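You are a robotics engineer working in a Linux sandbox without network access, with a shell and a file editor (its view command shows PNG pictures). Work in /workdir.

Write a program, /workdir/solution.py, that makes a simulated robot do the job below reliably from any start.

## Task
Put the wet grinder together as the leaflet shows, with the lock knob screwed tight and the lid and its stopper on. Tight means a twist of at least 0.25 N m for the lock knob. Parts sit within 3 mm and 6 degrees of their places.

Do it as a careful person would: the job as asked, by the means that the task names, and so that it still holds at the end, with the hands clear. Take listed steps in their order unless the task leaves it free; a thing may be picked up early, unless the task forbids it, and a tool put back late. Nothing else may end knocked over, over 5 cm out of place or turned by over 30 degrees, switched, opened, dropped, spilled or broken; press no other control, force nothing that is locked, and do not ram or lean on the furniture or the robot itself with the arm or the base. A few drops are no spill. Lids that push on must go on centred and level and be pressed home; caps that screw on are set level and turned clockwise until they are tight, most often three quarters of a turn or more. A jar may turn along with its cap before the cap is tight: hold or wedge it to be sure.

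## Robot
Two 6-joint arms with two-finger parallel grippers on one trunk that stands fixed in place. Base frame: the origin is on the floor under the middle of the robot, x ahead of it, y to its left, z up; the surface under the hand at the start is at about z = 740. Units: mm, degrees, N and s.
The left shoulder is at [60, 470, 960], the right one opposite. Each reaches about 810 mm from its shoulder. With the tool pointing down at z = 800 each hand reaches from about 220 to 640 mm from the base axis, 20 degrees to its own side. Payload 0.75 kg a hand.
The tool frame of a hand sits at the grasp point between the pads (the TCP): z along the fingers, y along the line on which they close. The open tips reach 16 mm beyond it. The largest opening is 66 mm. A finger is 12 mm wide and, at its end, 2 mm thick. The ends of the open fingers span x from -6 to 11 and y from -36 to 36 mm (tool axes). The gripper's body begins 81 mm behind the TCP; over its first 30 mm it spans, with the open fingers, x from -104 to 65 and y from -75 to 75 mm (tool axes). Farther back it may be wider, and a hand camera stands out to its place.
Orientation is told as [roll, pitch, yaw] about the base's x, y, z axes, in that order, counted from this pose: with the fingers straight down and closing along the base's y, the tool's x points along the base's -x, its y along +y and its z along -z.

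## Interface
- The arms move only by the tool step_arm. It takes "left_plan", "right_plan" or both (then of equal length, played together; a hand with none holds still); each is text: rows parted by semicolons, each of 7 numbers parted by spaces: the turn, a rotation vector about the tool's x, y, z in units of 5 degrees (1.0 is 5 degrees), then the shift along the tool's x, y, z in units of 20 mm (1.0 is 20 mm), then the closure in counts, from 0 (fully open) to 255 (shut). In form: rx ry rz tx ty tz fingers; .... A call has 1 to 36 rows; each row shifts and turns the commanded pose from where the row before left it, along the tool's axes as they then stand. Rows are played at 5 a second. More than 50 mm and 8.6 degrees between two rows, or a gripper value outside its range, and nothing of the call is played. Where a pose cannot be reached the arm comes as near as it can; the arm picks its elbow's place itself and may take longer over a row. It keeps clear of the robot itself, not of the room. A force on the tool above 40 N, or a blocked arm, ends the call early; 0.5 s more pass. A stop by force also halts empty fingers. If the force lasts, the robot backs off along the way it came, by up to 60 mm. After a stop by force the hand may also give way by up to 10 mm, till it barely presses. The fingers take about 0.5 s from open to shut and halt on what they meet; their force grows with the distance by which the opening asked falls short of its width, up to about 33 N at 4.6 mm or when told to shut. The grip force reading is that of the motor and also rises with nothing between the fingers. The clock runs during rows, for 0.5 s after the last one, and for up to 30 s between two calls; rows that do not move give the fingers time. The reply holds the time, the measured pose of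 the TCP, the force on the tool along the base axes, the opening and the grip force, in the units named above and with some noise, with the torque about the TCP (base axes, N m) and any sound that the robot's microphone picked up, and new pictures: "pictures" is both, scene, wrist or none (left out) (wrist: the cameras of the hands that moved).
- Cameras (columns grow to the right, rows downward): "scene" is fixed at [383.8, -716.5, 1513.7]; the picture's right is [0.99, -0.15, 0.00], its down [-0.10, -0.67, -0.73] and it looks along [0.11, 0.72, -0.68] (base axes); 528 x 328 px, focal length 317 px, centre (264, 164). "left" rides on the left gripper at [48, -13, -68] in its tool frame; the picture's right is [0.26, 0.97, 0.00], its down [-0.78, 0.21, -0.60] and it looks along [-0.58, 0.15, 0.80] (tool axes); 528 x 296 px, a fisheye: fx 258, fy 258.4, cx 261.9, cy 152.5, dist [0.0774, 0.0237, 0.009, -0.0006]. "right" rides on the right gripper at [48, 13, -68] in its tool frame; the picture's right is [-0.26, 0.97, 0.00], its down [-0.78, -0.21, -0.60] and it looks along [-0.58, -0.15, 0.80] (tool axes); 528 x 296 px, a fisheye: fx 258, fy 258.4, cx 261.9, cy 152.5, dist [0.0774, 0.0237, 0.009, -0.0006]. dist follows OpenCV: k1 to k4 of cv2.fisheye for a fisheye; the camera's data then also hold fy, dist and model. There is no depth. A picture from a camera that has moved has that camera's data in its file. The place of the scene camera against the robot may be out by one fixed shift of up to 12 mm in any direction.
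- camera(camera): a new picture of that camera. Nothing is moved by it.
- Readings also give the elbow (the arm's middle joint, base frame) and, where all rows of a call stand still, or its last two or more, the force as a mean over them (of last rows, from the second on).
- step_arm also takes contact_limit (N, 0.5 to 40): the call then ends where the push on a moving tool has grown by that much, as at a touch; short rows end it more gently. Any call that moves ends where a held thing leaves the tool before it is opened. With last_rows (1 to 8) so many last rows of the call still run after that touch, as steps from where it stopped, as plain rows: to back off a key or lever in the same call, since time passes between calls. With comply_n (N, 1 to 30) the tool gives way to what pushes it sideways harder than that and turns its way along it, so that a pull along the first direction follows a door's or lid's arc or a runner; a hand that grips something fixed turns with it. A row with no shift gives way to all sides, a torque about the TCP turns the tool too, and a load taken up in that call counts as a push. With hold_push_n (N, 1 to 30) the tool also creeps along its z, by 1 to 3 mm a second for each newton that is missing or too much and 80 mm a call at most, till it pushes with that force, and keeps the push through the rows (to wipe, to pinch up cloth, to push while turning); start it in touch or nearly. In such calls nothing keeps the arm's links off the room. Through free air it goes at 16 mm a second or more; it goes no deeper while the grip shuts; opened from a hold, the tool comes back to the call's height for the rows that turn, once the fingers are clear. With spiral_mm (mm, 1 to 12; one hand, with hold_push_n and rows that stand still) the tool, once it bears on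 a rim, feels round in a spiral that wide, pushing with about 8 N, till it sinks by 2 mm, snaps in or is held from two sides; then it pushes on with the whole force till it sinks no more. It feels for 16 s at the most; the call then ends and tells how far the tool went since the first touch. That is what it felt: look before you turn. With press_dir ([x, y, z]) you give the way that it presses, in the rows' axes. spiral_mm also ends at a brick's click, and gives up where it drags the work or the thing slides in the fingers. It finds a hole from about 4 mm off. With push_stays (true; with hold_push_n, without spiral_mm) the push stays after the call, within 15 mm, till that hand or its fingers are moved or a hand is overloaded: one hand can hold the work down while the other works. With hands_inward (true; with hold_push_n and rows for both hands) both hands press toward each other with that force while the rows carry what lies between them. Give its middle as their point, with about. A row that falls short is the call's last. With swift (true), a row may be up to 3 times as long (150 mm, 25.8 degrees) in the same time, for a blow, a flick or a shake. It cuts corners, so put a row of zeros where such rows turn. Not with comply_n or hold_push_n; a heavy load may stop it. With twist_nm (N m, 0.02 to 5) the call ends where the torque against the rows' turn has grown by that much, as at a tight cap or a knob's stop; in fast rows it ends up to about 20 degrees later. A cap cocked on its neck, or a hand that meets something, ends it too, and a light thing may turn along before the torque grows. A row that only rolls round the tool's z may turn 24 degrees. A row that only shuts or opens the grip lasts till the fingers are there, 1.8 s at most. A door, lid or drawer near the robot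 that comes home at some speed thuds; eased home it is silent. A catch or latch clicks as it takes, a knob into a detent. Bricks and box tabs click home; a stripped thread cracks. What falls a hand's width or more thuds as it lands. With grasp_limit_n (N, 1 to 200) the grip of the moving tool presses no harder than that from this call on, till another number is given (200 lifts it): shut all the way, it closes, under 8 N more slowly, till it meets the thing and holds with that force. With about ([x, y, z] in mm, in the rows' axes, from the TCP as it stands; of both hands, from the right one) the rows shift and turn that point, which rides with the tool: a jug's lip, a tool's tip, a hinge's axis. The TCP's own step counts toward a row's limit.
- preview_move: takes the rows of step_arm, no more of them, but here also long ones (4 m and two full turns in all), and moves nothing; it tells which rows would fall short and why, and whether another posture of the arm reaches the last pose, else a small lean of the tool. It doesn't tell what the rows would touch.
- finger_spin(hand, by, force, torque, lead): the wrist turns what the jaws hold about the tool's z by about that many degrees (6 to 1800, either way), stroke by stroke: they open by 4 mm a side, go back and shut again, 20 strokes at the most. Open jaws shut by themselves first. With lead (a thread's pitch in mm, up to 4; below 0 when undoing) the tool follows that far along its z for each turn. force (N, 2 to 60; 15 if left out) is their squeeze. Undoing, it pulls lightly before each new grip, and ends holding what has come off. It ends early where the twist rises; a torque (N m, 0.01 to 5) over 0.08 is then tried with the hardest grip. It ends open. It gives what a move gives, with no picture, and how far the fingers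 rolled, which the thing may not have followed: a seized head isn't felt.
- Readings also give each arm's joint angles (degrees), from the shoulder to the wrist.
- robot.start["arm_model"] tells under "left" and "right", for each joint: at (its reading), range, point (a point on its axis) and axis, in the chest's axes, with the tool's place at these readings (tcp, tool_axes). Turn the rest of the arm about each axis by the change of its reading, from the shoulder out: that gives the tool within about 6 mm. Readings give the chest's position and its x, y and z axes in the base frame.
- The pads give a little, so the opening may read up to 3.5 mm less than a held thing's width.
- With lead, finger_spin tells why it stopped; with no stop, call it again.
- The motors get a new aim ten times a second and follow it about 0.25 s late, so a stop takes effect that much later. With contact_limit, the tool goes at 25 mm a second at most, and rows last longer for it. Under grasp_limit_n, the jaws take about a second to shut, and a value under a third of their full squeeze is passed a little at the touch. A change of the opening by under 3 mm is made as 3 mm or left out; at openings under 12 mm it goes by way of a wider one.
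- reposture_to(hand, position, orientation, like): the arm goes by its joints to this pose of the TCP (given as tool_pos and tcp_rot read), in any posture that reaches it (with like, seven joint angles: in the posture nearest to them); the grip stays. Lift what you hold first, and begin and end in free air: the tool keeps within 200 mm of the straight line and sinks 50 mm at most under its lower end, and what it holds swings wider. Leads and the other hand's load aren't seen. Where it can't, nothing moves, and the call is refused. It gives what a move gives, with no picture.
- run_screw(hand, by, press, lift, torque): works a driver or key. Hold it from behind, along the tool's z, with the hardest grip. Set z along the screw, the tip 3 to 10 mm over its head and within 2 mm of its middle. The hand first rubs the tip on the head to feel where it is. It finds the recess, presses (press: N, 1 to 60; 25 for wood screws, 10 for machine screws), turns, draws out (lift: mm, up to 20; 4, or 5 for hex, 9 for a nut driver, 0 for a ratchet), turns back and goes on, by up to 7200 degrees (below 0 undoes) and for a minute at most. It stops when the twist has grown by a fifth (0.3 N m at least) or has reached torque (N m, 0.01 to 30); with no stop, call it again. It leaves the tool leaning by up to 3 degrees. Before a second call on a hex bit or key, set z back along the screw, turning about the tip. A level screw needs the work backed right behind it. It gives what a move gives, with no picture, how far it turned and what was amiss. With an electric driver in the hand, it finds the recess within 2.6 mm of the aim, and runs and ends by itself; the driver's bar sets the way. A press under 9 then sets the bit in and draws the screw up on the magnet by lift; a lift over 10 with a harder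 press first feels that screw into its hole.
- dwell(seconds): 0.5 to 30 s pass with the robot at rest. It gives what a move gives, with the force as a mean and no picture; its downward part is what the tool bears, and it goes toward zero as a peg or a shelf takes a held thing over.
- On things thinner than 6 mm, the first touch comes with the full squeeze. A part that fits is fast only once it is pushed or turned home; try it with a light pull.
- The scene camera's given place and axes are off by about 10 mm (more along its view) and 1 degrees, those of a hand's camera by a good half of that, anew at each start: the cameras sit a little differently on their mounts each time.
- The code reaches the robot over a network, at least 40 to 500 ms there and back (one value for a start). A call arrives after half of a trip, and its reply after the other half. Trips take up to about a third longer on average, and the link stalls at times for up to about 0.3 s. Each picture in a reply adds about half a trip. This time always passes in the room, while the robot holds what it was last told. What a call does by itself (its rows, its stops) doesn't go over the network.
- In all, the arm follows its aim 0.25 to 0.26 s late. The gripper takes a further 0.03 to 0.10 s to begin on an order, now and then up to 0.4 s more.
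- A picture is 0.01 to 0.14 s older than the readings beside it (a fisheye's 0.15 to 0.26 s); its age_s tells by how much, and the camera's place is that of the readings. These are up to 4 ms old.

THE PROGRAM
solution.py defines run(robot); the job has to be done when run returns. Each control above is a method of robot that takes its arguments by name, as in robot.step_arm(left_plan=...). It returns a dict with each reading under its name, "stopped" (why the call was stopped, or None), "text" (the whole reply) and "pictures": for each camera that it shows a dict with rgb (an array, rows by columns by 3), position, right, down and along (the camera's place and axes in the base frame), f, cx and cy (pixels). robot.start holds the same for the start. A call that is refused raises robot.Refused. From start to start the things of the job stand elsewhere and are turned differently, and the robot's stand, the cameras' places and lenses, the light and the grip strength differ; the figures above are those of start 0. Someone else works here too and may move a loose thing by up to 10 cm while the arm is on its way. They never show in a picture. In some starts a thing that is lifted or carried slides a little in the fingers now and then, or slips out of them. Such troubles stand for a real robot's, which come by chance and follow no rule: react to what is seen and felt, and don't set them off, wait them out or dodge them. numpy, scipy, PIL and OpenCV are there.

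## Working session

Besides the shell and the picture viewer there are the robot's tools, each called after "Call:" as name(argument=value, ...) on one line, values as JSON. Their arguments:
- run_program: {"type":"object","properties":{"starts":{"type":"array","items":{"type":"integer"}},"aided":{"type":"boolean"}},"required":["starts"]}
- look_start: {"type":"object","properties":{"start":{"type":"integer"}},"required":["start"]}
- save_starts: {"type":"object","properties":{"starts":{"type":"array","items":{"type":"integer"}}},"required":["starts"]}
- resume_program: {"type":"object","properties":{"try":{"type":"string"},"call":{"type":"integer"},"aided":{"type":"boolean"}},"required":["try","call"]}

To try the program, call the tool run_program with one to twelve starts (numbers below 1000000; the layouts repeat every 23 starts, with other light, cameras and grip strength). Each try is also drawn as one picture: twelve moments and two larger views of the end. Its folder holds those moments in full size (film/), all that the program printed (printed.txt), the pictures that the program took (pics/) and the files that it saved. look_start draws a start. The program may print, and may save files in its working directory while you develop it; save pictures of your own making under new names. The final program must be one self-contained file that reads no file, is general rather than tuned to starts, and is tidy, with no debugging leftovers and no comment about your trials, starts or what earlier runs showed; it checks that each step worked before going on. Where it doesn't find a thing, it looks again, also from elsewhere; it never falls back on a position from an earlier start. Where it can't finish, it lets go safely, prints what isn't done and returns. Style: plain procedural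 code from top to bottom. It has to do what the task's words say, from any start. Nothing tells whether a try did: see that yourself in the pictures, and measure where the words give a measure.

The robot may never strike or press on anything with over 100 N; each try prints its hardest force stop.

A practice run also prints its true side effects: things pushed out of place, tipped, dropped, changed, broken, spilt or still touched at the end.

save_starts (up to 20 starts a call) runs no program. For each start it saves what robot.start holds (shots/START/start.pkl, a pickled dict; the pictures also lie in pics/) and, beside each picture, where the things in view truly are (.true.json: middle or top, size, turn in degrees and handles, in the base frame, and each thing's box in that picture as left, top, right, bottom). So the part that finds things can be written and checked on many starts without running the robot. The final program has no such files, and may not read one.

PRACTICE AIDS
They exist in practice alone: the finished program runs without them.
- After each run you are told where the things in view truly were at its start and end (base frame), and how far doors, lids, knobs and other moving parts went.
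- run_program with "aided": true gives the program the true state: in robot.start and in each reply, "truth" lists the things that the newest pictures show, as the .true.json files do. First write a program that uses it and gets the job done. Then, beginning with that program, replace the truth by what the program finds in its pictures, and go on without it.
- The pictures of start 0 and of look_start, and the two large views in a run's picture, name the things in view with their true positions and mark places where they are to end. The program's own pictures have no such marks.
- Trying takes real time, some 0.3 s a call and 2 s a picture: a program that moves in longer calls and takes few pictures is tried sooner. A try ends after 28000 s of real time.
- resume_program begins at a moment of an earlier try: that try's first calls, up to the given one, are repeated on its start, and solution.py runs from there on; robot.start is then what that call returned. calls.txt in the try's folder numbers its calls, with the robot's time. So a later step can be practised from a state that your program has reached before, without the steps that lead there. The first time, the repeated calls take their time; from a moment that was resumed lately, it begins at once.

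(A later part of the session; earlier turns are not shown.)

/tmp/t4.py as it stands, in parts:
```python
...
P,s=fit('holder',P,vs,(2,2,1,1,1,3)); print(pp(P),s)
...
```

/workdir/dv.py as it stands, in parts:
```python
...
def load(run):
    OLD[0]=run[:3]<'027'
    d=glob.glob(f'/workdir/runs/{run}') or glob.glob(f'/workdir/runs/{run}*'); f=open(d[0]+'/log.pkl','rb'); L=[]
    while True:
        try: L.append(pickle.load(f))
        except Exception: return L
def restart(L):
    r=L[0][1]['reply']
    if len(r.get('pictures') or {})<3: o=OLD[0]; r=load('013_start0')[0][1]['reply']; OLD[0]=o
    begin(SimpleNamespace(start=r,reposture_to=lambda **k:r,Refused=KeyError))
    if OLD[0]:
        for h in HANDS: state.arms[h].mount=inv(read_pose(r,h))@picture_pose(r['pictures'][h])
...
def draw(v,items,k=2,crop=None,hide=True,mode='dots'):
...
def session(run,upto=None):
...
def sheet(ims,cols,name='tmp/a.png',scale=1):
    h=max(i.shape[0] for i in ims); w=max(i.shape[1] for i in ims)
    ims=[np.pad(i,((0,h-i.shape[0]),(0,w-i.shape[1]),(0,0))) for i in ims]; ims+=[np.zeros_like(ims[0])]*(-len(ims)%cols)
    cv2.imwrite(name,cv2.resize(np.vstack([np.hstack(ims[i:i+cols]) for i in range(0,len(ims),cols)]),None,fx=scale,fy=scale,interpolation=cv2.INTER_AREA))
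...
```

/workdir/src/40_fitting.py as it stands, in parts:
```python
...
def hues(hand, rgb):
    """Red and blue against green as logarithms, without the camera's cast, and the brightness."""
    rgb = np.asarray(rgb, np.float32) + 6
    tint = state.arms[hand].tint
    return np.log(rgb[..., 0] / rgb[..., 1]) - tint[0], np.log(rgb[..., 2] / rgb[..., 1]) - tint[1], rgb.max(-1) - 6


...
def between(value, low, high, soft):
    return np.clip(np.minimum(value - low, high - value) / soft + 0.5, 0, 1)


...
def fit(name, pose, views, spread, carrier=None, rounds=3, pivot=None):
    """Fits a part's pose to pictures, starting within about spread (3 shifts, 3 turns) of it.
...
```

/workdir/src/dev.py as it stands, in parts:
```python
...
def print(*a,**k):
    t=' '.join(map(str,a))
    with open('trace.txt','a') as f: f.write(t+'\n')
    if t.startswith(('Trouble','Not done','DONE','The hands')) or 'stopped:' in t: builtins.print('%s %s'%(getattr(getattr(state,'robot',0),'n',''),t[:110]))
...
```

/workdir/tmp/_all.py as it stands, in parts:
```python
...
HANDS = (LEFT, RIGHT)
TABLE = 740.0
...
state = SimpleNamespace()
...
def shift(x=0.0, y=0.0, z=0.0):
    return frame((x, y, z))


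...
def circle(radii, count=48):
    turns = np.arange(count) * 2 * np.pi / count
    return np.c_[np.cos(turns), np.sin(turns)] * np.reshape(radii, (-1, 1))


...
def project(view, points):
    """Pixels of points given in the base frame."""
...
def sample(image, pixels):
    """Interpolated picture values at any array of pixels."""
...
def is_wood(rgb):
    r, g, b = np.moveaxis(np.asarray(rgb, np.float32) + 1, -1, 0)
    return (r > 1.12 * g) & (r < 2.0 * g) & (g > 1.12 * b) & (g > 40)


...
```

```bash
cd /workdir && echo 206; sed -n '/== ring on/,$p' runs/044_start206/trace.txt | cut -c1-130 | head -24; for s in 319 313 321 206; do echo; echo $s; sed -n '/== base/,/== drum on/p' runs/044_start$s/trace.txt | cut -c1-130 | grep -v "in misplacement" | head -48; done
```

```text
206
== ring on: call 958 t 1732 cpu 411 wall 3223
   [964] fit knob in confirm by r: 0.27 d [ 0.4  0.3  0.1  0.  -0.   0.8]
   [966] fit knob in confirm by r: 0.13 d [-0.1 -0.1  0.2 -0.  -0.  -0.9]
Trouble: the knob is not where it was.
== trouble 966: call 966 t 1749 cpu 415 wall 3243
   [980] fit board in find_again by rrr: 0.07 d [-3.  -0.7  0.1 -0.  -0.   0.3]
   [980] search knob [ 715.  -365.1  741.8   16.3    0. ] 0.31
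   [991] search knob [ 714.9 -365.1  742.4   15.8    0. ] 0.28
   [1054] search knob [ 715.4 -365.2  741.    18.6    0. ] 0.33
   [1066] search knob [ 715.  -365.4  742.2   15.6    0. ] 0.29
   [1070] fit knob in confirm by r: 0.25 d [-0.1  0.6  0.1  0.  -0.   0.7]
   [1072] fit knob in confirm by r: 0.13 d [-0.  -0.1  0.2 -0.  -0.  -0.9]
Trouble: the knob is not where it was.
== trouble 1072: call 1072 t 2020 cpu 457 wall 3545
   [1086] fit board in find_again by rrr: 0.07 d [-3.1 -0.4  0.  -0.  -0.   0.1]
   [1086] search knob [ 714.9 -365.1  741.9   16.2    0. ] 0.32
   [1097] search knob [ 714.7 -365.1  742.3   16.     0. ] 0.30
   [1160] search knob [ 715.4 -365.3  741.    16.7    0. ] 0.35
   [1172] search knob [ 715.  -365.2  742.1   15.2    0. ] 0.29
   [1176] fit knob in confirm by r: 0.25 d [ 0.4  0.5  0.1  0.  -0.   1. ]
   [1178] fit knob in confirm by r: 0.12 d [-0.3 -0.   0.3 -0.  -0.  -1. ]
Trouble: the knob is not where it was.
== trouble 1178: call 1178 t 2292 cpu 501 wall 3860
   [1196] fit board in find_again by rrr: 0.08 d [-3.  -0.5  0.1 -0.  -0.   0.3]

319
== base: call 107 t 213 cpu 48 wall 532
   [107] plan_drag [-4.54  3.92 -0.  ] from [438.  143.3 739.6 100.1   0.1]
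   [113] fit drum in confirm by l: 0.55 d [ 0.8 -0.   0.   0.3  0.4 -0. ]
   [115] fit drum in confirm by l: 0.50 d [-1.2  1.  -0.6 -0.4 -0.5 -0. ]
   [123] close_on left drum opening 25.8
   [125] fit drum in fitted by l: 0.50 d [ 0.3 -0.1  0.8 -0.  -0.1 -0. ]
== drum held: call 125 t 240 cpu 49 wall 572
   [140] fit drum in fitted by l: 0.27 d [ 3.8  0.1  2.9  0.1  5.4 -0. ]
   [140] fit drum in fitted by rrl: 0.23 d [-0.2  0.   0.7 -1.3 -0.1  0.6]
   [140] fit drum in fitted by rrl: 0.34 d [ 8.2  1.4  8.4 -1.9  1.2  0.5]
   [140] misplacement [ 1.04 -0.53 -1.27]
== drum lined up: call 140 t 265 cpu 51 wall 629
   [140] descend short 0.0 push -3.1
   [156] descend short 0.0 push 1.5
   [165] descend short 0.0 push 2.7
   [177] descend short 6.2 push 4.9
   [193] descend short 0.0 push 1.2
   [198] descend short 77.1 push 6.4
   [227] descend short 15.8 push 14.6
Trouble: the drum stays 11 mm too high.
== trouble 227: call 227 t 338 cpu 52 wall 815
   [231] stopped: stopped in row 5 (left hand): the held thing left the tool; the commanded pose is now the measured one
Trouble: the drum slipped out of the left hand.
== trouble 231: call 231 t 344 cpu 52 wall 829
   [239] plan_drag [-4.54  3.92 -0.  ] from [438.  143.3 739.6 100.1   0.1]
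   [251] search drum [513.  208.1 747.3   0.    1.2] 0.19
   [261] search drum [ 336.  -186.1  748.     0.1    5. ] 0.20
   [273] search drum [ 413.7 -239.5  750.4   -0.     2.2] 0.21
   [283] search drum [ 414.1 -335.8  746.4    0.     0.5] 0.18
   [293] search drum [ 416.6 -167.7  749.3   -0.     2.7] 0.19
   [303] search drum [ 686.4 -125.1  748.     0.     0.9] 0.21
Trouble: the drum was not found.
== trouble 303: call 303 t 520 cpu 95 wall 1111
   [307] plan_drag [-4.54  3.92 -0.  ] from [438.  143.3 739.6 100.1   0.1]
   [319] search drum [509.4  49.7 740.    0.    0. ] 0.19
   [330] search drum [ 452.9 -295.6  747.1    0.1    4.4] 0.20
   [342] search drum [ 436.5 -170.1  745.8   -0.     2.1] 0.17
   [352] search drum [ 441.8 -199.8  748.    -0.     2.6] 0.17
   [362] search drum [ 440.7 -157.6  745.4   -0.     0.9] 0.18
   [424] search drum [838.3  28.8 739.8   0.    0.2] 0.24
Trouble: the drum was not found.
Not done: drum, holder, roller 1, roller 2, wiper 1, wiper 2, plate, ring, knob, lid, stopper.
== trouble 424: call 424 t 814 cpu 137 wall 1488

313
== base: call 88 t 201 cpu 59 wall 549
   [88] plan_drag [-9.51  7.32 -0.  ] from [458.9 163.  740.   -0.7   0.2]
   [94] fit drum in confirm by l: 0.58 d [ 0.4  0.6  0.1 -0.1  0.3  0. ]
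   [96] fit drum in confirm by l: 0.44 d [-1.1 -0.7 -0.1  0.  -0.1 -0. ]
   [107] close_on left drum opening 25.8
   [109] fit drum in fitted by l: 0.47 d [-0.5 -0.1  0.5  0.1 -0.6  0.1]
== drum held: call 109 t 230 cpu 59 wall 595
   [121] fit drum in fitted by l: 0.51 d [ 0.2  0.1  0.7 -0.1 -0.2 -0. ]
   [121] fit drum in fitted by rrl: 0.41 d [-0.9 -0.  -1.   0.4  0.8 -0.1]
   [121] fit drum in fitted by rrl: 0.41 d [-0.7  0.1 -0.3  0.3  0.6 -0.1]
   [121] misplacement [ 0.38 -0.48  0.74]
== drum lined up: call 121 t 254 cpu 62 wall 647
   [124] descend short 0.0 push -4.5
   [132] descend short 0.0 push 0.2
   [140] descend short 0.0 push 0.0
   [150] descend short 0.0 push 0.0
   [176] descend short 11.2 push 6.9
   [179] descend short 11.3 push 12.8
Trouble: the drum stays 6 mm too high.
== trouble 179: call 179 t 305 cpu 63 wall 769
   [193] fit drum in fitted by l: 0.52 d [ 2.6 -0.1  5.1 -0.3 -0.6  0.2]
   [193] fit drum in fitted by rrl: 0.44 d [-1.   0.2 -0.6 -0.   0.7  0.1]
   [193] fit drum in fitted by rrl: 0.44 d [ 1.4  0.1  4.6 -0.3  0.1  0.5]
   [193] misplacement [-1.21 -1.28 -1.34]
== drum lined up: call 193 t 333 cpu 66 wall 842
   [193] descend short 0.0 push 2.1
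   [209] descend short 0.0 push 0.6
   [215] descend short 0.0 push 0.4
   [229] descend short 0.0 push -0.8
   [257] descend short 12.0 push 9.1
   [259] descend short 12.0 push 15.6
Trouble: the drum stays 7 mm too high.
== trouble 259: call 259 t 391 cpu 66 wall 977
Trouble: no free way for the left arm.
== trouble 269: call 269 t 408 cpu 72 wall 1027
   [281] fit drum in fitted by l: 0.46 d [ 4.3 -0.2  7.3  0.1 -0.4 -0.1]
   [281] fit drum in fitted by rrl: 0.39 d [-1.2  0.2 -0.4  0.3  0.6 -0.2]
   [281] fit drum in fitted by rrl: 0.40 d [ 3.1  0.1  6.9  0.4  0.2 -0.3]
   [281] misplacement [ 1.01  0.23 -0.49]
== drum lined up: call 281 t 435 cpu 75 wall 1085
   [281] descend short 0.0 push 1.7
   [295] descend short 0.0 push -2.9
   [303] descend short 0.0 push 0.6
   [320] descend short 0.0 push -0.1
   [348] descend short 5.9 push 6.0
   [353] fit drum in check_seat by l: 0.56 d [ 0.4  0.7 -4.5 -0.8  0.3 -0.1]
== drum on: call 353 t 500 cpu 76 wall 1223

321
== base: call 142 t 330 cpu 77 wall 707
   [142] plan_drag [-14.78  10.27  -0.  ] from [424.  108.4 739.   94.6   0.1]
   [148] fit drum in confirm by l: 0.57 d [ 0.5  0.6 -0.2  0.3  0.3  0. ]
   [150] fit drum in confirm by l: 0.52 d [ 0.1 -0.2 -0.1  0.   0.1  0. ]
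   [156] close_on left drum opening 25.8
   [158] fit drum in fitted by l: 0.53 d [ 1.8 -0.   0.2 -0.  -0.8  0. ]
== drum held: call 158 t 355 cpu 78 wall 749
   [170] fit drum in fitted by l: 0.53 d [ 0.6 -0.   1.8 -0.2 -0.2 -0.2]
   [170] fit drum in fitted by rrl: 0.39 d [ 0.1 -0.1 -0.1 -0.1  0.  -0.1]
   [170] fit drum in fitted by rrl: 0.39 d [-1.8  0.3  2.5 -0.1 -0.1  0.4]
   [170] misplacement [-0.73 -0.53  1.4 ]
== drum lined up: call 170 t 378 cpu 80 wall 806
   [170] descend short 0.0 push -4.7
   [180] descend short 0.0 push 0.1
   [188] descend short 0.0 push 0.2
   [203] descend short 0.0 push -0.8
   [228] descend short 11.7 push 6.1
   [230] descend short 11.7 push 11.3
Trouble: the drum stays 7 mm too high.
== trouble 230: call 230 t 430 cpu 81 wall 928
   [244] fit drum in fitted by l: 0.52 d [ 4.2 -0.3  3.3  0.2 -0.1 -0.1]
   [244] fit drum in fitted by rrl: 0.43 d [-0.2  0.   0.2 -0.3  0.2  0.1]
   [244] fit drum in fitted by rrl: 0.46 d [ 1.6 -1.5  4.2 -0.3  0.2 -0.2]
   [244] misplacement [ 0.69 -3.13 -2.07]
== drum lined up: call 244 t 455 cpu 84 wall 987
   [244] descend short 0.0 push -0.5
   [258] descend short 0.0 push -2.6
   [264] descend short 0.0 push -0.4
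   [282] descend short 0.0 push -0.1
   [310] descend short 4.8 push 5.2
   [315] fit drum in check_seat by l: 0.59 d [ 0.   1.2 -3.1  0.2  0.3  0.1]
== drum on: call 315 t 519 cpu 85 wall 1130

206
== base: call 210 t 639 cpu 313 wall 1338
   [210] plan_drag [-13.84  11.51  -0.  ] from [425.1 107.9 739.8  92.4   0.4]
   [216] fit drum in confirm by l: 0.59 d [-0.3  1.   0.2 -0.   0.1 -0. ]
   [218] fit drum in confirm by l: 0.59 d [-0.   0.3 -0.3  0.  -0.1 -0. ]
   [224] close_on left drum opening 25.7
   [225] stopped: stopped in row 6 (left hand): the held thing left the tool; the commanded pose is now the measured one
Trouble: the drum slipped out of the left hand.
== trouble 225: call 225 t 665 cpu 314 wall 1369
   [229] plan_drag [-13.84  11.51  -0.  ] from [425.1 107.9 739.8  92.4   0.4]
   [239] fit lid in find_again by lll: 0.53 d [ 0.4  0.1 -0.1 -0.  -0.   0. ]
   [239] search drum [391.1 379.  748.7   0.    0.1] 0.71
   [243] fit drum in confirm by l: 0.64 d [-0.5  0.8 -0.2 -0.1 -0.1 -0. ]
   [245] fit drum in confirm by l: 0.58 d [ 0.1  0.2 -0.  -0.1  0.  -0. ]
   [251] close_on left drum opening 24.7
   [253] fit drum in fitted by l: 0.48 d [ 0.3  0.1  0.5  0.  -0.2 -0.1]
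== drum held: call 253 t 712 cpu 316 wall 1427
   [266] fit drum in fitted by l: 0.54 d [-0.2  0.   0.1  0.   0.  -0.1]
   [266] fit drum in fitted by rrl: 0.46 d [-0.3  0.3  1.4 -0.5  0.2  0.2]
   [266] fit drum in fitted by rrl: 0.45 d [-0.6  0.5  1.6 -0.3  0.3  0.4]
   [266] misplacement [-0.43 -2.25  0.39]
== drum lined up: call 266 t 735 cpu 318 wall 1478
   [267] descend short 0.0 push 0.8
   [284] descend short 0.0 push 0.1
   [291] descend short 0.0 push -1.0
   [305] descend short 0.0 push 0.0
   [331] descend short 5.8 push 5.1
   [336] fit drum in check_seat by l: 0.62 d [-0.5  1.5 -3.2  0.2 -0.2  0. ]
== drum on: call 336 t 800 cpu 319 wall 1609
```

```bash
cd /workdir && cat > /tmp/a.py <<'E'
exec(open('/workdir/dv.py').read())
import re
out=[]
for run in sys.argv[2:]:
    L,V=session(run,'stock'); T=open(f'runs/{run}/trace.txt').read()
    spots = np.stack(np.meshgrid(np.arange(280, 780, 8), np.arange(-700, 700, 8), TABLE), -1).reshape(-1, 3)
    lev={}
    for hand in HANDS:
        seen=[(v,project(v,spots)) for v in V[:26] if v.hand==hand]
        rgb=np.concatenate([sample(v.rgb,p[sample(v.clear,p)>.9]) for v,p in seen]); lev[hand]=np.median(rgb[is_wood(rgb)][:,1])
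    ns=[int(x) for x in re.findall(r'\[(\d+)\] fit knob in (?:confirm|regrip_knob)',T)][:7]
    W=[v for v in V if v.n in ns and 'knob' in v.poses]
    for v in W: v.clear=None
    out.append((run,lev,{h:state.arms[h] for h in HANDS},W))
pickle.dump(out,open(f'tmp/knob_{sys.argv[1]}.pkl','wb'))
E
(echo a $(ls -d runs/044_* runs/042_start20[0-5] | sed 's#runs/##'); echo b $(ls -d runs/043_* runs/042_start{95,96,105,144,208} | sed 's#runs/##')) | xargs -L1 -P2 env OMP_NUM_THREADS=1 python3 /tmp/a.py
cat > /tmp/b.py <<'E'
exec(open('/workdir/dv.py').read())
restart(load('013_start0'))
D=pickle.load(open('tmp/knob_a.pkl','rb'))+pickle.load(open('tmp/knob_b.pkl','rb'))
_l=likeness
def mk(lim,soft,g0):
    def f(colour,hand,rgb):
        if colour!='black': return _l(colour,hand,rgb)
        red,blue,light=hues(hand,rgb); k=LEV[hand]/130; light=light/max(k,1) if lim else light
        gloss=np.clip(g0-light,0,40)/80
        return between(light,-99,120,60)*between(red,-.35,.3+gloss,.15)*between(blue,-.45-gloss,.3,.15)
    return f
rows=[];ims=[]
for run,LEV,arms,W in D:
    if not W: continue
    state.arms=arms; o=[]
    for f in (mk(0,0,70),mk(1,0,70),mk(1,0,95)):
        likeness=f; s=[];n=[]
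        for v in W:
            state.poses=dict(v.poses); P=v.poses['knob']
            s.append(fit('knob',P,[v],(4,4,.7,.4,.4,8))[1]); n.append(max(fit('knob',shift(*d,0)@P,[v],(4,4,.7,.4,.4,8))[1] for d in circle(55,4)) if len(n)<2 else 0)
        o.append('%.2f/%.2f (%.2f)'%(min(s),np.median(s),max(n)))
    rows.append((LEV['right'],run,LEV['left'],'   '.join(o)))
    if run.endswith('206'): ims=[draw(v,[('knob',v.poses['knob'])],k=2,crop=300) for v in W[:2]]
for r in sorted(rows): print(*r)
sheet(ims,2)
E
OMP_NUM_THREADS=1 python3 /tmp/b.py
```

```text
115.0 042_start204 115.0 0.33/0.50 (0.03)   0.33/0.50 (0.03)   0.33/0.56 (0.04)
116.0 044_start312 114.0 0.31/0.35 (0.08)   0.31/0.35 (0.08)   0.31/0.35 (0.08)
118.0 042_start208 126.0 0.29/0.36 (0.17)   0.29/0.36 (0.17)   0.29/0.36 (0.17)
123.0 044_start313 130.0 0.46/0.52 (0.03)   0.46/0.52 (0.03)   0.50/0.51 (0.04)
124.0 044_start314 127.0 0.28/0.30 (0.07)   0.28/0.30 (0.07)   0.28/0.39 (0.07)
126.0 042_start200 128.0 0.34/0.34 (0.20)   0.34/0.34 (0.20)   0.33/0.34 (0.20)
127.0 042_start95 118.0 0.42/0.48 (0.07)   0.42/0.48 (0.07)   0.42/0.47 (0.07)
127.0 043_start309 101.0 0.33/0.46 (0.05)   0.33/0.46 (0.05)   0.31/0.42 (0.05)
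129.0 042_start203 134.0 0.36/0.40 (0.14)   0.36/0.40 (0.14)   0.36/0.40 (0.14)
129.0 044_start318 125.0 0.00/0.40 (0.23)   0.00/0.40 (0.23)   0.00/0.40 (0.23)
131.0 042_start96 118.0 0.37/0.46 (0.16)   0.37/0.46 (0.16)   0.37/0.43 (0.12)
132.0 042_start201 128.0 0.36/0.45 (0.13)   0.36/0.45 (0.13)   0.34/0.44 (0.13)
132.0 042_start202 125.0 0.38/0.41 (0.06)   0.38/0.41 (0.08)   0.37/0.41 (0.08)
132.0 044_start321 151.0 0.29/0.46 (0.05)   0.31/0.48 (0.05)   0.31/0.44 (0.04)
134.0 044_start320 103.0 0.37/0.41 (0.18)   0.36/0.41 (0.16)   0.36/0.39 (0.16)
135.0 043_start310 127.0 0.38/0.53 (0.02)   0.38/0.53 (0.05)   0.38/0.54 (0.05)
137.0 043_start301 146.0 0.40/0.48 (0.15)   0.41/0.51 (0.15)   0.41/0.49 (0.16)
137.0 043_start308 139.0 0.39/0.43 (0.12)   0.39/0.42 (0.12)   0.39/0.43 (0.12)
137.0 044_start317 120.0 0.42/0.45 (0.09)   0.42/0.44 (0.12)   0.37/0.43 (0.09)
138.0 043_start302 135.0 0.41/0.44 (0.13)   0.40/0.45 (0.11)   0.40/0.44 (0.11)
138.0 043_start304 126.0 0.36/0.42 (0.10)   0.34/0.42 (0.09)   0.34/0.42 (0.14)
138.0 043_start305 117.0 0.40/0.43 (0.07)   0.37/0.43 (0.08)   0.37/0.42 (0.08)
139.0 043_start303 120.0 0.33/0.48 (0.18)   0.33/0.48 (0.18)   0.33/0.48 (0.18)
142.0 043_start300 121.0 0.30/0.39 (0.06)   0.30/0.39 (0.29)   0.30/0.39 (0.29)
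144.0 044_start315 130.0 0.32/0.37 (0.18)   0.31/0.37 (0.18)   0.31/0.37 (0.18)
146.0 042_start105 117.0 0.33/0.42 (0.09)   0.32/0.42 (0.10)   0.32/0.38 (0.10)
154.0 042_start144 139.0 0.32/0.42 (0.07)   0.31/0.43 (0.07)   0.31/0.43 (0.04)
157.0 044_start316 136.0 0.41/0.50 (0.15)   0.42/0.50 (0.14)   0.41/0.50 (0.14)
158.0 042_start205 131.0 0.39/0.46 (0.02)   0.39/0.43 (0.03)   0.39/0.44 (0.03)
163.0 043_start306 143.0 0.39/0.48 (0.15)   0.41/0.49 (0.19)   0.41/0.47 (0.19)
165.0 044_start311 136.0 0.36/0.45 (0.19)   0.36/0.41 (0.12)   0.36/0.40 (0.12)
182.0 043_start307 164.0 0.30/0.37 (0.02)   0.39/0.42 (0.02)   0.37/0.44 (0.03)
205.0 044_start206 153.0 0.12/0.25 (0.02)   0.31/0.55 (0.08)   0.61/0.64 (0.08)
```

View /workdir/tmp/a.png

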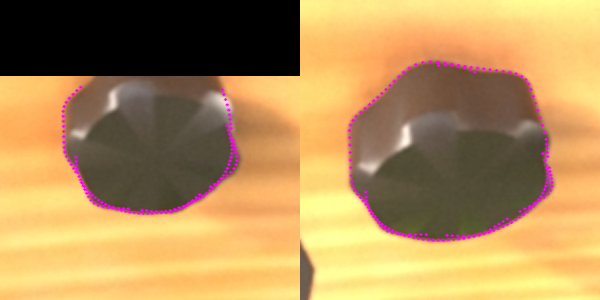

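```bash
cd /workdir && ls && wc -l src/*.py && cat src/70_fitting_parts.py src/80_job.py
```

```text
build.sh
cal.py
dv.py
errfit.py
final.sh
geo.py
kba.py
lg.sh
lib0.py
mk.py
pics
runs
sfm.py
shots
solution.py
src
start0
t_cal.py
tmp
tools.py
   183 src/10_kinematics.py
   276 src/20_motion.py
   206 src/25_shapes.py
    63 src/30_camera.py
   138 src/35_calibration.py
   174 src/40_fitting.py
   178 src/45_finding.py
   288 src/50_planning.py
   135 src/55_travel.py
   125 src/60_survey.py
   219 src/65_handling.py
   150 src/70_fitting_parts.py
   197 src/80_job.py
    69 src/dev.py
  2401 total
# ---------------------------------------------------------------- putting parts in place

SEATS = {  # the parts in their order, with their poses on the base
    "drum": shift(z=138), "holder": shift(z=167), "roller 1": shift(-59, 0, 188), "roller 2": rz(180) @ shift(-59, 0, 188),
    "wiper 1": rz(90) @ shift(18.1, 0, 155), "wiper 2": rz(270) @ shift(18.1, 0, 155), "plate": shift(z=229),
    "ring": shift(z=245), "knob": shift(z=257), "lid": shift(z=226), "stopper": shift(z=303.5),
}


def stage(target, point, clear, catches, low, highest):
    """What a part is lined up with, and its point that goes in; heights over its seat at which it is still clear,
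    at which it may catch, down to which it is sent, and up to which it counts as being in."""
    return SimpleNamespace(target=target, point=point, clear=clear, catches=catches, low=low, highest=highest)


STAGES = {
    "drum": stage("post", (0, 0, 0), 131, (131, 90), -5, 6), "holder": stage("post", (0, 0, 45), 102, (57, 45, 16), -4, 4),
    "roller": stage("holder", (38, 0, 0), 50, (50,), 21, 31), "wiper": stage("holder", (4, 0, 22), 52, (52,), -4, 14),
    "plate": stage("post", (0, 0, 0), 40, (40,), 3, 7), "ring": stage("post", (0, 0, 0), 24, (24,), 3, 7),
    "knob": stage("post", (0, 0, 0), 12, (15,), 3, 10.5), "lid": stage("drum", (0, 0, 0), 55, (8,), -5, 4),
    "stopper": stage("lid", (0, 0, 0), 11, (11,), -4, 4),
}
APPROACH = 25.0


def sharpness(view, point, radius):
    """How well a picture tells a thing's place: fully across the line of sight, along it by the thing's size."""
    way = point - view.pose[:3, 3]
    return np.eye(3) - np.outer(unit(way), unit(way)) * (1 - 0.5 * min(1, radius / norm(way)) ** 2)


def misplacement(name, target, views):
    """How far the held part truly is from where the arm's angles put it, measured against its target."""
    part = tool_pose(LEFT) @ state.held[LEFT][1]
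    weights, total, found = 0.01 * np.eye(3), np.zeros(3), False
    for view in views:
        seen, share = fit(name, part, [view], SHIFTS)
        goal, goal_share = fit(target, state.poses[target], [view], SHIFTS)
        found |= goal_share > 0.27 and view.hand == RIGHT if target == "post" else goal_share > 0.15
        moved = (goal - state.poses[target])[:3, 3]
        sure = goal_share > (0.25 if norm(moved) < 3.3 and view.hand == RIGHT else 0.4)
        if share > 0.2 and (sure or view.hand == RIGHT):
            weight = sharpness(view, part[:3, 3], shape_of(name).radius) * (1 if sure else 0.2)
            weights += weight
            total += weight @ ((seen - part)[:3, 3] - moved * sure)
    if not found:
        state.lost["base"] = state.poses["base"][:3, 3]
        raise Trouble("the %s is not where it was" % target)
    return np.linalg.solve(weights, total)


def watch(name, goal, azimuth):
    """Brings the right camera to where it sees the held part and its target from the side."""
    step = STAGES[kind_of(name)]
    skin = apply(state.poses[step.target], shape_of(step.target).skin)
    part = apply(raised(goal, step.clear + 8), shape_of(name).skin)
    middle = apply(raised(goal, step.clear), (step.point[0], 0, 0))
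    points = np.concatenate([cloud[np.argsort(norm(cloud - middle))[:40:2]] for cloud in (skin, part)])
    lowered = joints_for(LEFT, raised(goal, step.low) @ inv(state.held[LEFT][1]))
    things = obstacles(RIGHT) + arm_things(LEFT, lowered, FULL_OPENING)
    sight = line_of_sight(bearing(RIGHT, middle) + azimuth, 0 if name == "drum" else 28)
    travel(RIGHT, *viewpoints(RIGHT, points, sight, 130 + 0.8 * shape_of(name).radius, things))


def line_up(name, goal):
    """Holds the part over its place and measures how far off it truly is; a new try looks from other sides."""
    step, grasp = STAGES[kind_of(name)], state.held[LEFT][1]
    turn = (0, 20, -20)[state.lined_up.count(name) % 3]
    state.lined_up.append(name)
    park(RIGHT)
    travel(LEFT, *[raised(goal, step.clear + height) @ inv(grasp) for height in (APPROACH, 16, 10)])
    descend(LEFT, raised(goal, step.clear + 10) @ inv(grasp), apply(grasp, step.point))
    views = []
    for azimuth in (40, -40):
        watch(name, goal, azimuth + turn)
        views += pictures(RIGHT)
    views += pictures(LEFT)
    measure_grasp(LEFT, views)
    return misplacement(name, step.target, views)


def lower_into_place(name, seat, miss):
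    """Lowers the held part, making up for the miss that was seen; where it catches it is raised a little and tried
    again, feeling round for the way in, first of all as if the miss were smaller."""
    step, grasp, goal = STAGES[kind_of(name)], state.held[LEFT][1], frame(-miss) @ seat
    asides = np.r_[np.zeros((2, 2)), [0.7 * miss[:2]], 0.4 * miss[:2] + np.r_[circle(1.5, 5), circle(2.8, 7)]]

    def tool_at(height, aside=(0, 0)):
        return shift(*aside, height) @ goal @ inv(grasp), apply(grasp, step.point)

    for catch in step.catches:
        under = max(catch - 6, step.low)
        descend(LEFT, *tool_at(catch + 5), step=5, push=6, tolerance=0.8)
        for aside in asides:
            settle(LEFT, *tool_at(catch + 3, aside), (0.45, 0.45, 2))
            short = descend(LEFT, *tool_at(under, aside), step=2, tolerance=0.4)
            if not short or short + under < max(catch - 3.5, 2):
                goal = shift(*aside) @ goal
                break
        else:
            raise Trouble("the %s does not go into its place" % name)
    for push in (5, 11):
        height = step.low + descend(LEFT, *tool_at(step.low), push=push, tolerance=0.8)
        if height < step.highest:
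            return
    raise Trouble("the %s stays %.0f mm too high" % (name, height))


def chocked(pose):
    return "racks" not in state.poses or distance([(shape_of("racks"), state.poses["racks"])], pose[None, :3, 3], 99)[0] < 42


def fetch(name):
    """One step toward having a part in the left hand; what that cannot reach well, the right hand brings over."""
    low = max(STAGES[kind_of(name)].low, 0)
    goals = raised(np.array(twins_of(name, state.poses["base"] @ SEATS[name])), low)
    rise = STAGES[kind_of(name)].clear + APPROACH - low
    if RIGHT in state.held:
        plan = state.transfer.take
        if plan is None:
            state.relayed.add(name)
            put_down(RIGHT, state.transfer.give.goal, state.transfer.give.release)
            return forget(name) if toppled(state.origins[RIGHT]) else None
        if kind_of(name) == "roller" and name not in state.lost and not chocked(state.origins[RIGHT]):
            state.origins[RIGHT] = state.origins[RIGHT] @ rx(6)  # off any edge, so that it settles on a flat
            put_aside(RIGHT)
            return forget(name)
    else:
        if name not in state.poses:
            find_again(name)
        plan = plan_carry(LEFT, name, state.poses[name], goals, rise)
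        if plan is None or (plan.cost > 8 and name not in state.relayed and name not in ("drum", "lid")):
            state.transfer = plan_transfer(name, goals, rise)
            if state.transfer and (plan is None or state.transfer.total < plan.cost + 4):
                park(LEFT)
                return pick_up(RIGHT, name, state.transfer.give)
        if plan is None:
            if name.endswith("1"):
                twin = kind_of(name) + " 2"
                state.poses[name], state.poses[twin] = state.poses[twin], state.poses[name]
            lose(name, "no way to fetch the %s" % name)
    state.seat, state.release = inv(state.poses["base"]) @ raised(plan.goal, -low), plan.release
    if RIGHT in state.held:
        hand_over(name, state.transfer)
        park(RIGHT)
    else:
        park(RIGHT)
        pick_up(LEFT, name, plan)


# ---------------------------------------------------------------- the lock knob

STROKE = 140.0
PITCH = 1.25
TWIST = 0.5  # N m at the wrist, whose own friction takes about 0.13 of it


def roll_wrist(to, pace, **options):
    """Rolls the left wrist to an angle; lower angles are clockwise from above."""
    arm = state.arms[LEFT]
    aims = np.linspace(arm.aim, np.r_[arm.aim[:5], to], int(abs(to - arm.aim[5]) / pace) + 2)[1:]
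    stopped = play({LEFT: aims}, **options)["stopped"]
    if stopped:
        anchor(LEFT)
    return stopped


def over_knob(height):
    return pointing(state.poses["knob"][:3, 3] + (0, 0, 24 + height), heading(tool_pose(LEFT)[:3, 1]) - 90, 0)


def regrip_knob():
    """Rolls the open left hand back and takes hold of the knob on the stud."""
    miss = offset(LEFT, over_knob(0), (0, 0, 0))
    if norm(miss[:3]) > 6 or norm(miss[3:]) > 6:
        set_grip(LEFT, OPEN)
        if abs(miss[2]) < 25:
            move(LEFT, raised(tool_pose(LEFT), 35), 0.4)
        place = over_knob(30)[:3, 3]
        travel(LEFT, pointing(place, bearing(LEFT, place), 0))
        pose, share = fit("knob", state.poses["knob"], pictures(LEFT), (4, 4, 2, 0.7, 0.7, 30))
        if share < 0.12:
            del state.mounted["knob"]
            lose("knob", "the knob has left the stud")
        state.poses["knob"] = pose
        move(LEFT, over_knob(0), 0.3)
    if roll_wrist(STROKE, 22):
        raise Trouble("the left wrist could not roll back")
    pose, share = fit("knob", state.poses["knob"], pictures(LEFT), (2, 2, 1, 0.3, 0.3, 10))
    if share > 0.2:
        state.poses["knob"] = pose
    settle(LEFT, over_knob(0), tolerance=(1.2, 1.2, 1.5), tries=4)
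    close_on(LEFT, "knob", grips_of("knob")[0])


def tighten():
    """Leans the wrist clockwise by small steps; tells whether the knob has taken the full twist."""
    arm = state.arms[LEFT]
    for _ in range(12):
        step = np.clip(5 * (TWIST + 0.05 - arm.torque[2]), 0.6, 2.2)
        play({LEFT: [arm.aim - (0, 0, 0, 0, 0, step)] * 2})
        if arm.torque[2] >= TWIST:
            return True
    return False


def screw_down():
    """Turns the knob on the stud clockwise, stroke by stroke, till it is tight."""
    arm, seat = state.arms[LEFT], state.poses["base"] @ state.mounted["knob"]
    park(RIGHT)
    for _ in range(18):
        if arm.grip != SHUT:
            regrip_knob()
        start, height = arm.q[5], (state.poses["knob"] - seat)[2, 3]
        if height > 5 and push_of(LEFT) < 2:
            step_toward(LEFT, raised(tool_pose(LEFT), -2), (0, 0, 0), (1.5, 1.5, 0.7))
        stopped = start > 10 - STROKE and roll_wrist(-STROKE, 10, twist_nm=0.35)
        tight = (stopped or arm.torque[2] > 0.35) and arm.opening > 30 and tighten()
        state.poses["knob"] = shift(z=PITCH * (arm.q[5] - start) / 360) @ state.poses["knob"] @ rz(arm.q[5] - start)
        open_to(LEFT, 56)
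        if tight:
            move(LEFT, raised(tool_pose(LEFT), HOVER), 0.4)
            if height > 7:
                raise Trouble("the knob jams too high up")
            return
    raise Trouble("the knob does not get tight")


# ---------------------------------------------------------------- the job

def check_seat(name):
    """Looks whether a part sits in its place; a roller's stone shows against the drum's only if it hangs too high."""
    seat, slotted = state.poses["base"] @ state.mounted[name], kind_of(name) in ("roller", "wiper")
    lean = 0.5 if slotted else 1.5
    pose, share = fit(name, raised(seat, 5), pictures(LEFT), (2.5, 2.5, 6, lean, lean, 2))
    if share > 0.25 and (pose - seat)[2, 3] > (7 if slotted else 3.5 + 0.7 * state.redone.count(name)):
        del state.mounted[name]
        state.poses[name] = pose
        state.redone.append(name)
        raise Trouble("the %s sits too high" % name)
    if share < 0.12 and kind_of(name) != "roller":
        del state.mounted[name]
        lose(name, "the %s is not in its place" % name)


def put_on(name):
    """Puts the part that the left hand holds in its place."""
    seat = state.poses["base"] @ state.seat
    lower_into_place(name, seat, line_up(name, seat))
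    if name in ("lid", "stopper"):
        press(LEFT, 23)
    state.mounted[name] = state.seat
    if name == "knob":
        knob = tool_pose(LEFT) @ state.held[LEFT][1]
        if angle(tool_pose(LEFT)[:3, 2], -UP) > 6:
            let_go(LEFT, state.release, HOVER)
        state.held.clear()
        state.poses[name] = frame(knob[:3, 3]) @ rz(heading(knob[:3, 0]))
    else:
        let_go(LEFT, state.arms[LEFT].opening + 5 if kind_of(name) == "roller" else state.release, HOVER)
        note("base", state.poses["base"])
        check_seat(name)


def mount(name):
    for _ in range(8):
        if "base" in state.lost:
            locate_base()
        if name in state.mounted:
            return screw_down() if name == "knob" else None
        if LEFT in state.held:
            put_on(name)
        elif len(state.mounted) < 2 and not state.held and norm(plan_drag()) > 25:
            bring_base_near()
        else:
            fetch(name)
    raise Trouble("the %s does not get into the left hand" % name)


def recover():
    """Brings both hands to rest, draws the empty ones back and raises what is held clear of the grinder."""
    for hand in sorted(HANDS, key=lambda hand: hand in state.held):
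        steady(hand)
        hold_still(hand, 4)
        if hand in state.held:
            name, grasp = state.held[hand]
            x, y, z = (tool_pose(hand) @ grasp - state.poses["base"] @ SEATS[name])[:3, 3]
            cramped = room(hand, state.arms[hand].q, obstacles(hand)) < 12
            rise = STAGES[kind_of(name)].clear + APPROACH - z if np.hypot(x, y) < 15 else 30 * cramped
            if 0 < rise and z < 200:
                glide(hand, raised(tool_pose(hand), rise), 0.3)
        elif room(hand, state.arms[hand].q, obstacles(hand)) < MARGIN:
            open_to(hand, state.arms[hand].opening + 8)
            glide(hand, tool_pose(hand) @ shift(z=-40), 0.4)


def persist(step, *arguments):
    """Does a step, going on from wherever a trouble has left it; after the same trouble twice it takes a new grip."""
    troubles = []
    while True:
        try:
            if troubles:
                recover()
                for hand, (name, _) in list(state.held.items()):
                    if troubles.count(troubles[-1]) == 2 and kind_of(name) != "wiper":
                        park(other(hand))
                        put_aside(hand)
                        forget(name)
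            return step(*arguments)
        except (Trouble, state.robot.Refused) as trouble:
            print("Trouble: %s." % trouble)
            troubles.append(str(trouble).translate(dict.fromkeys(b"0123456789")))
            if len(troubles) > 11 or troubles.count(troubles[-1]) > (1 if "not found" in troubles[-1] else 4):
                raise Trouble(trouble) from trouble


def clear_hands():
    """Puts down whatever is still held and takes both hands away from the table."""
    for hand in sorted(HANDS, key=lambda hand: hand in state.held):
        if hand in state.held:
            put_aside(hand)
        park(hand)


def give_up():
    recover()
    clear_hands()


def run(robot):
    begin(robot)
    to_do = list(SEATS)
    try:
        views, doubtful = persist(take_stock)
        for name in doubtful:
            persist(find, name, views)
        persist(bring_base_near)
        while to_do:
            persist(mount, to_do[0])
            print("The %s is on." % to_do.pop(0))
        persist(clear_hands)
    except Trouble:
        print("Not done: %s." % (", ".join(to_do) or "taking the hands away"))
        try:
            persist(give_up)
        except Trouble:
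            print("The hands could not be cleared.")
```

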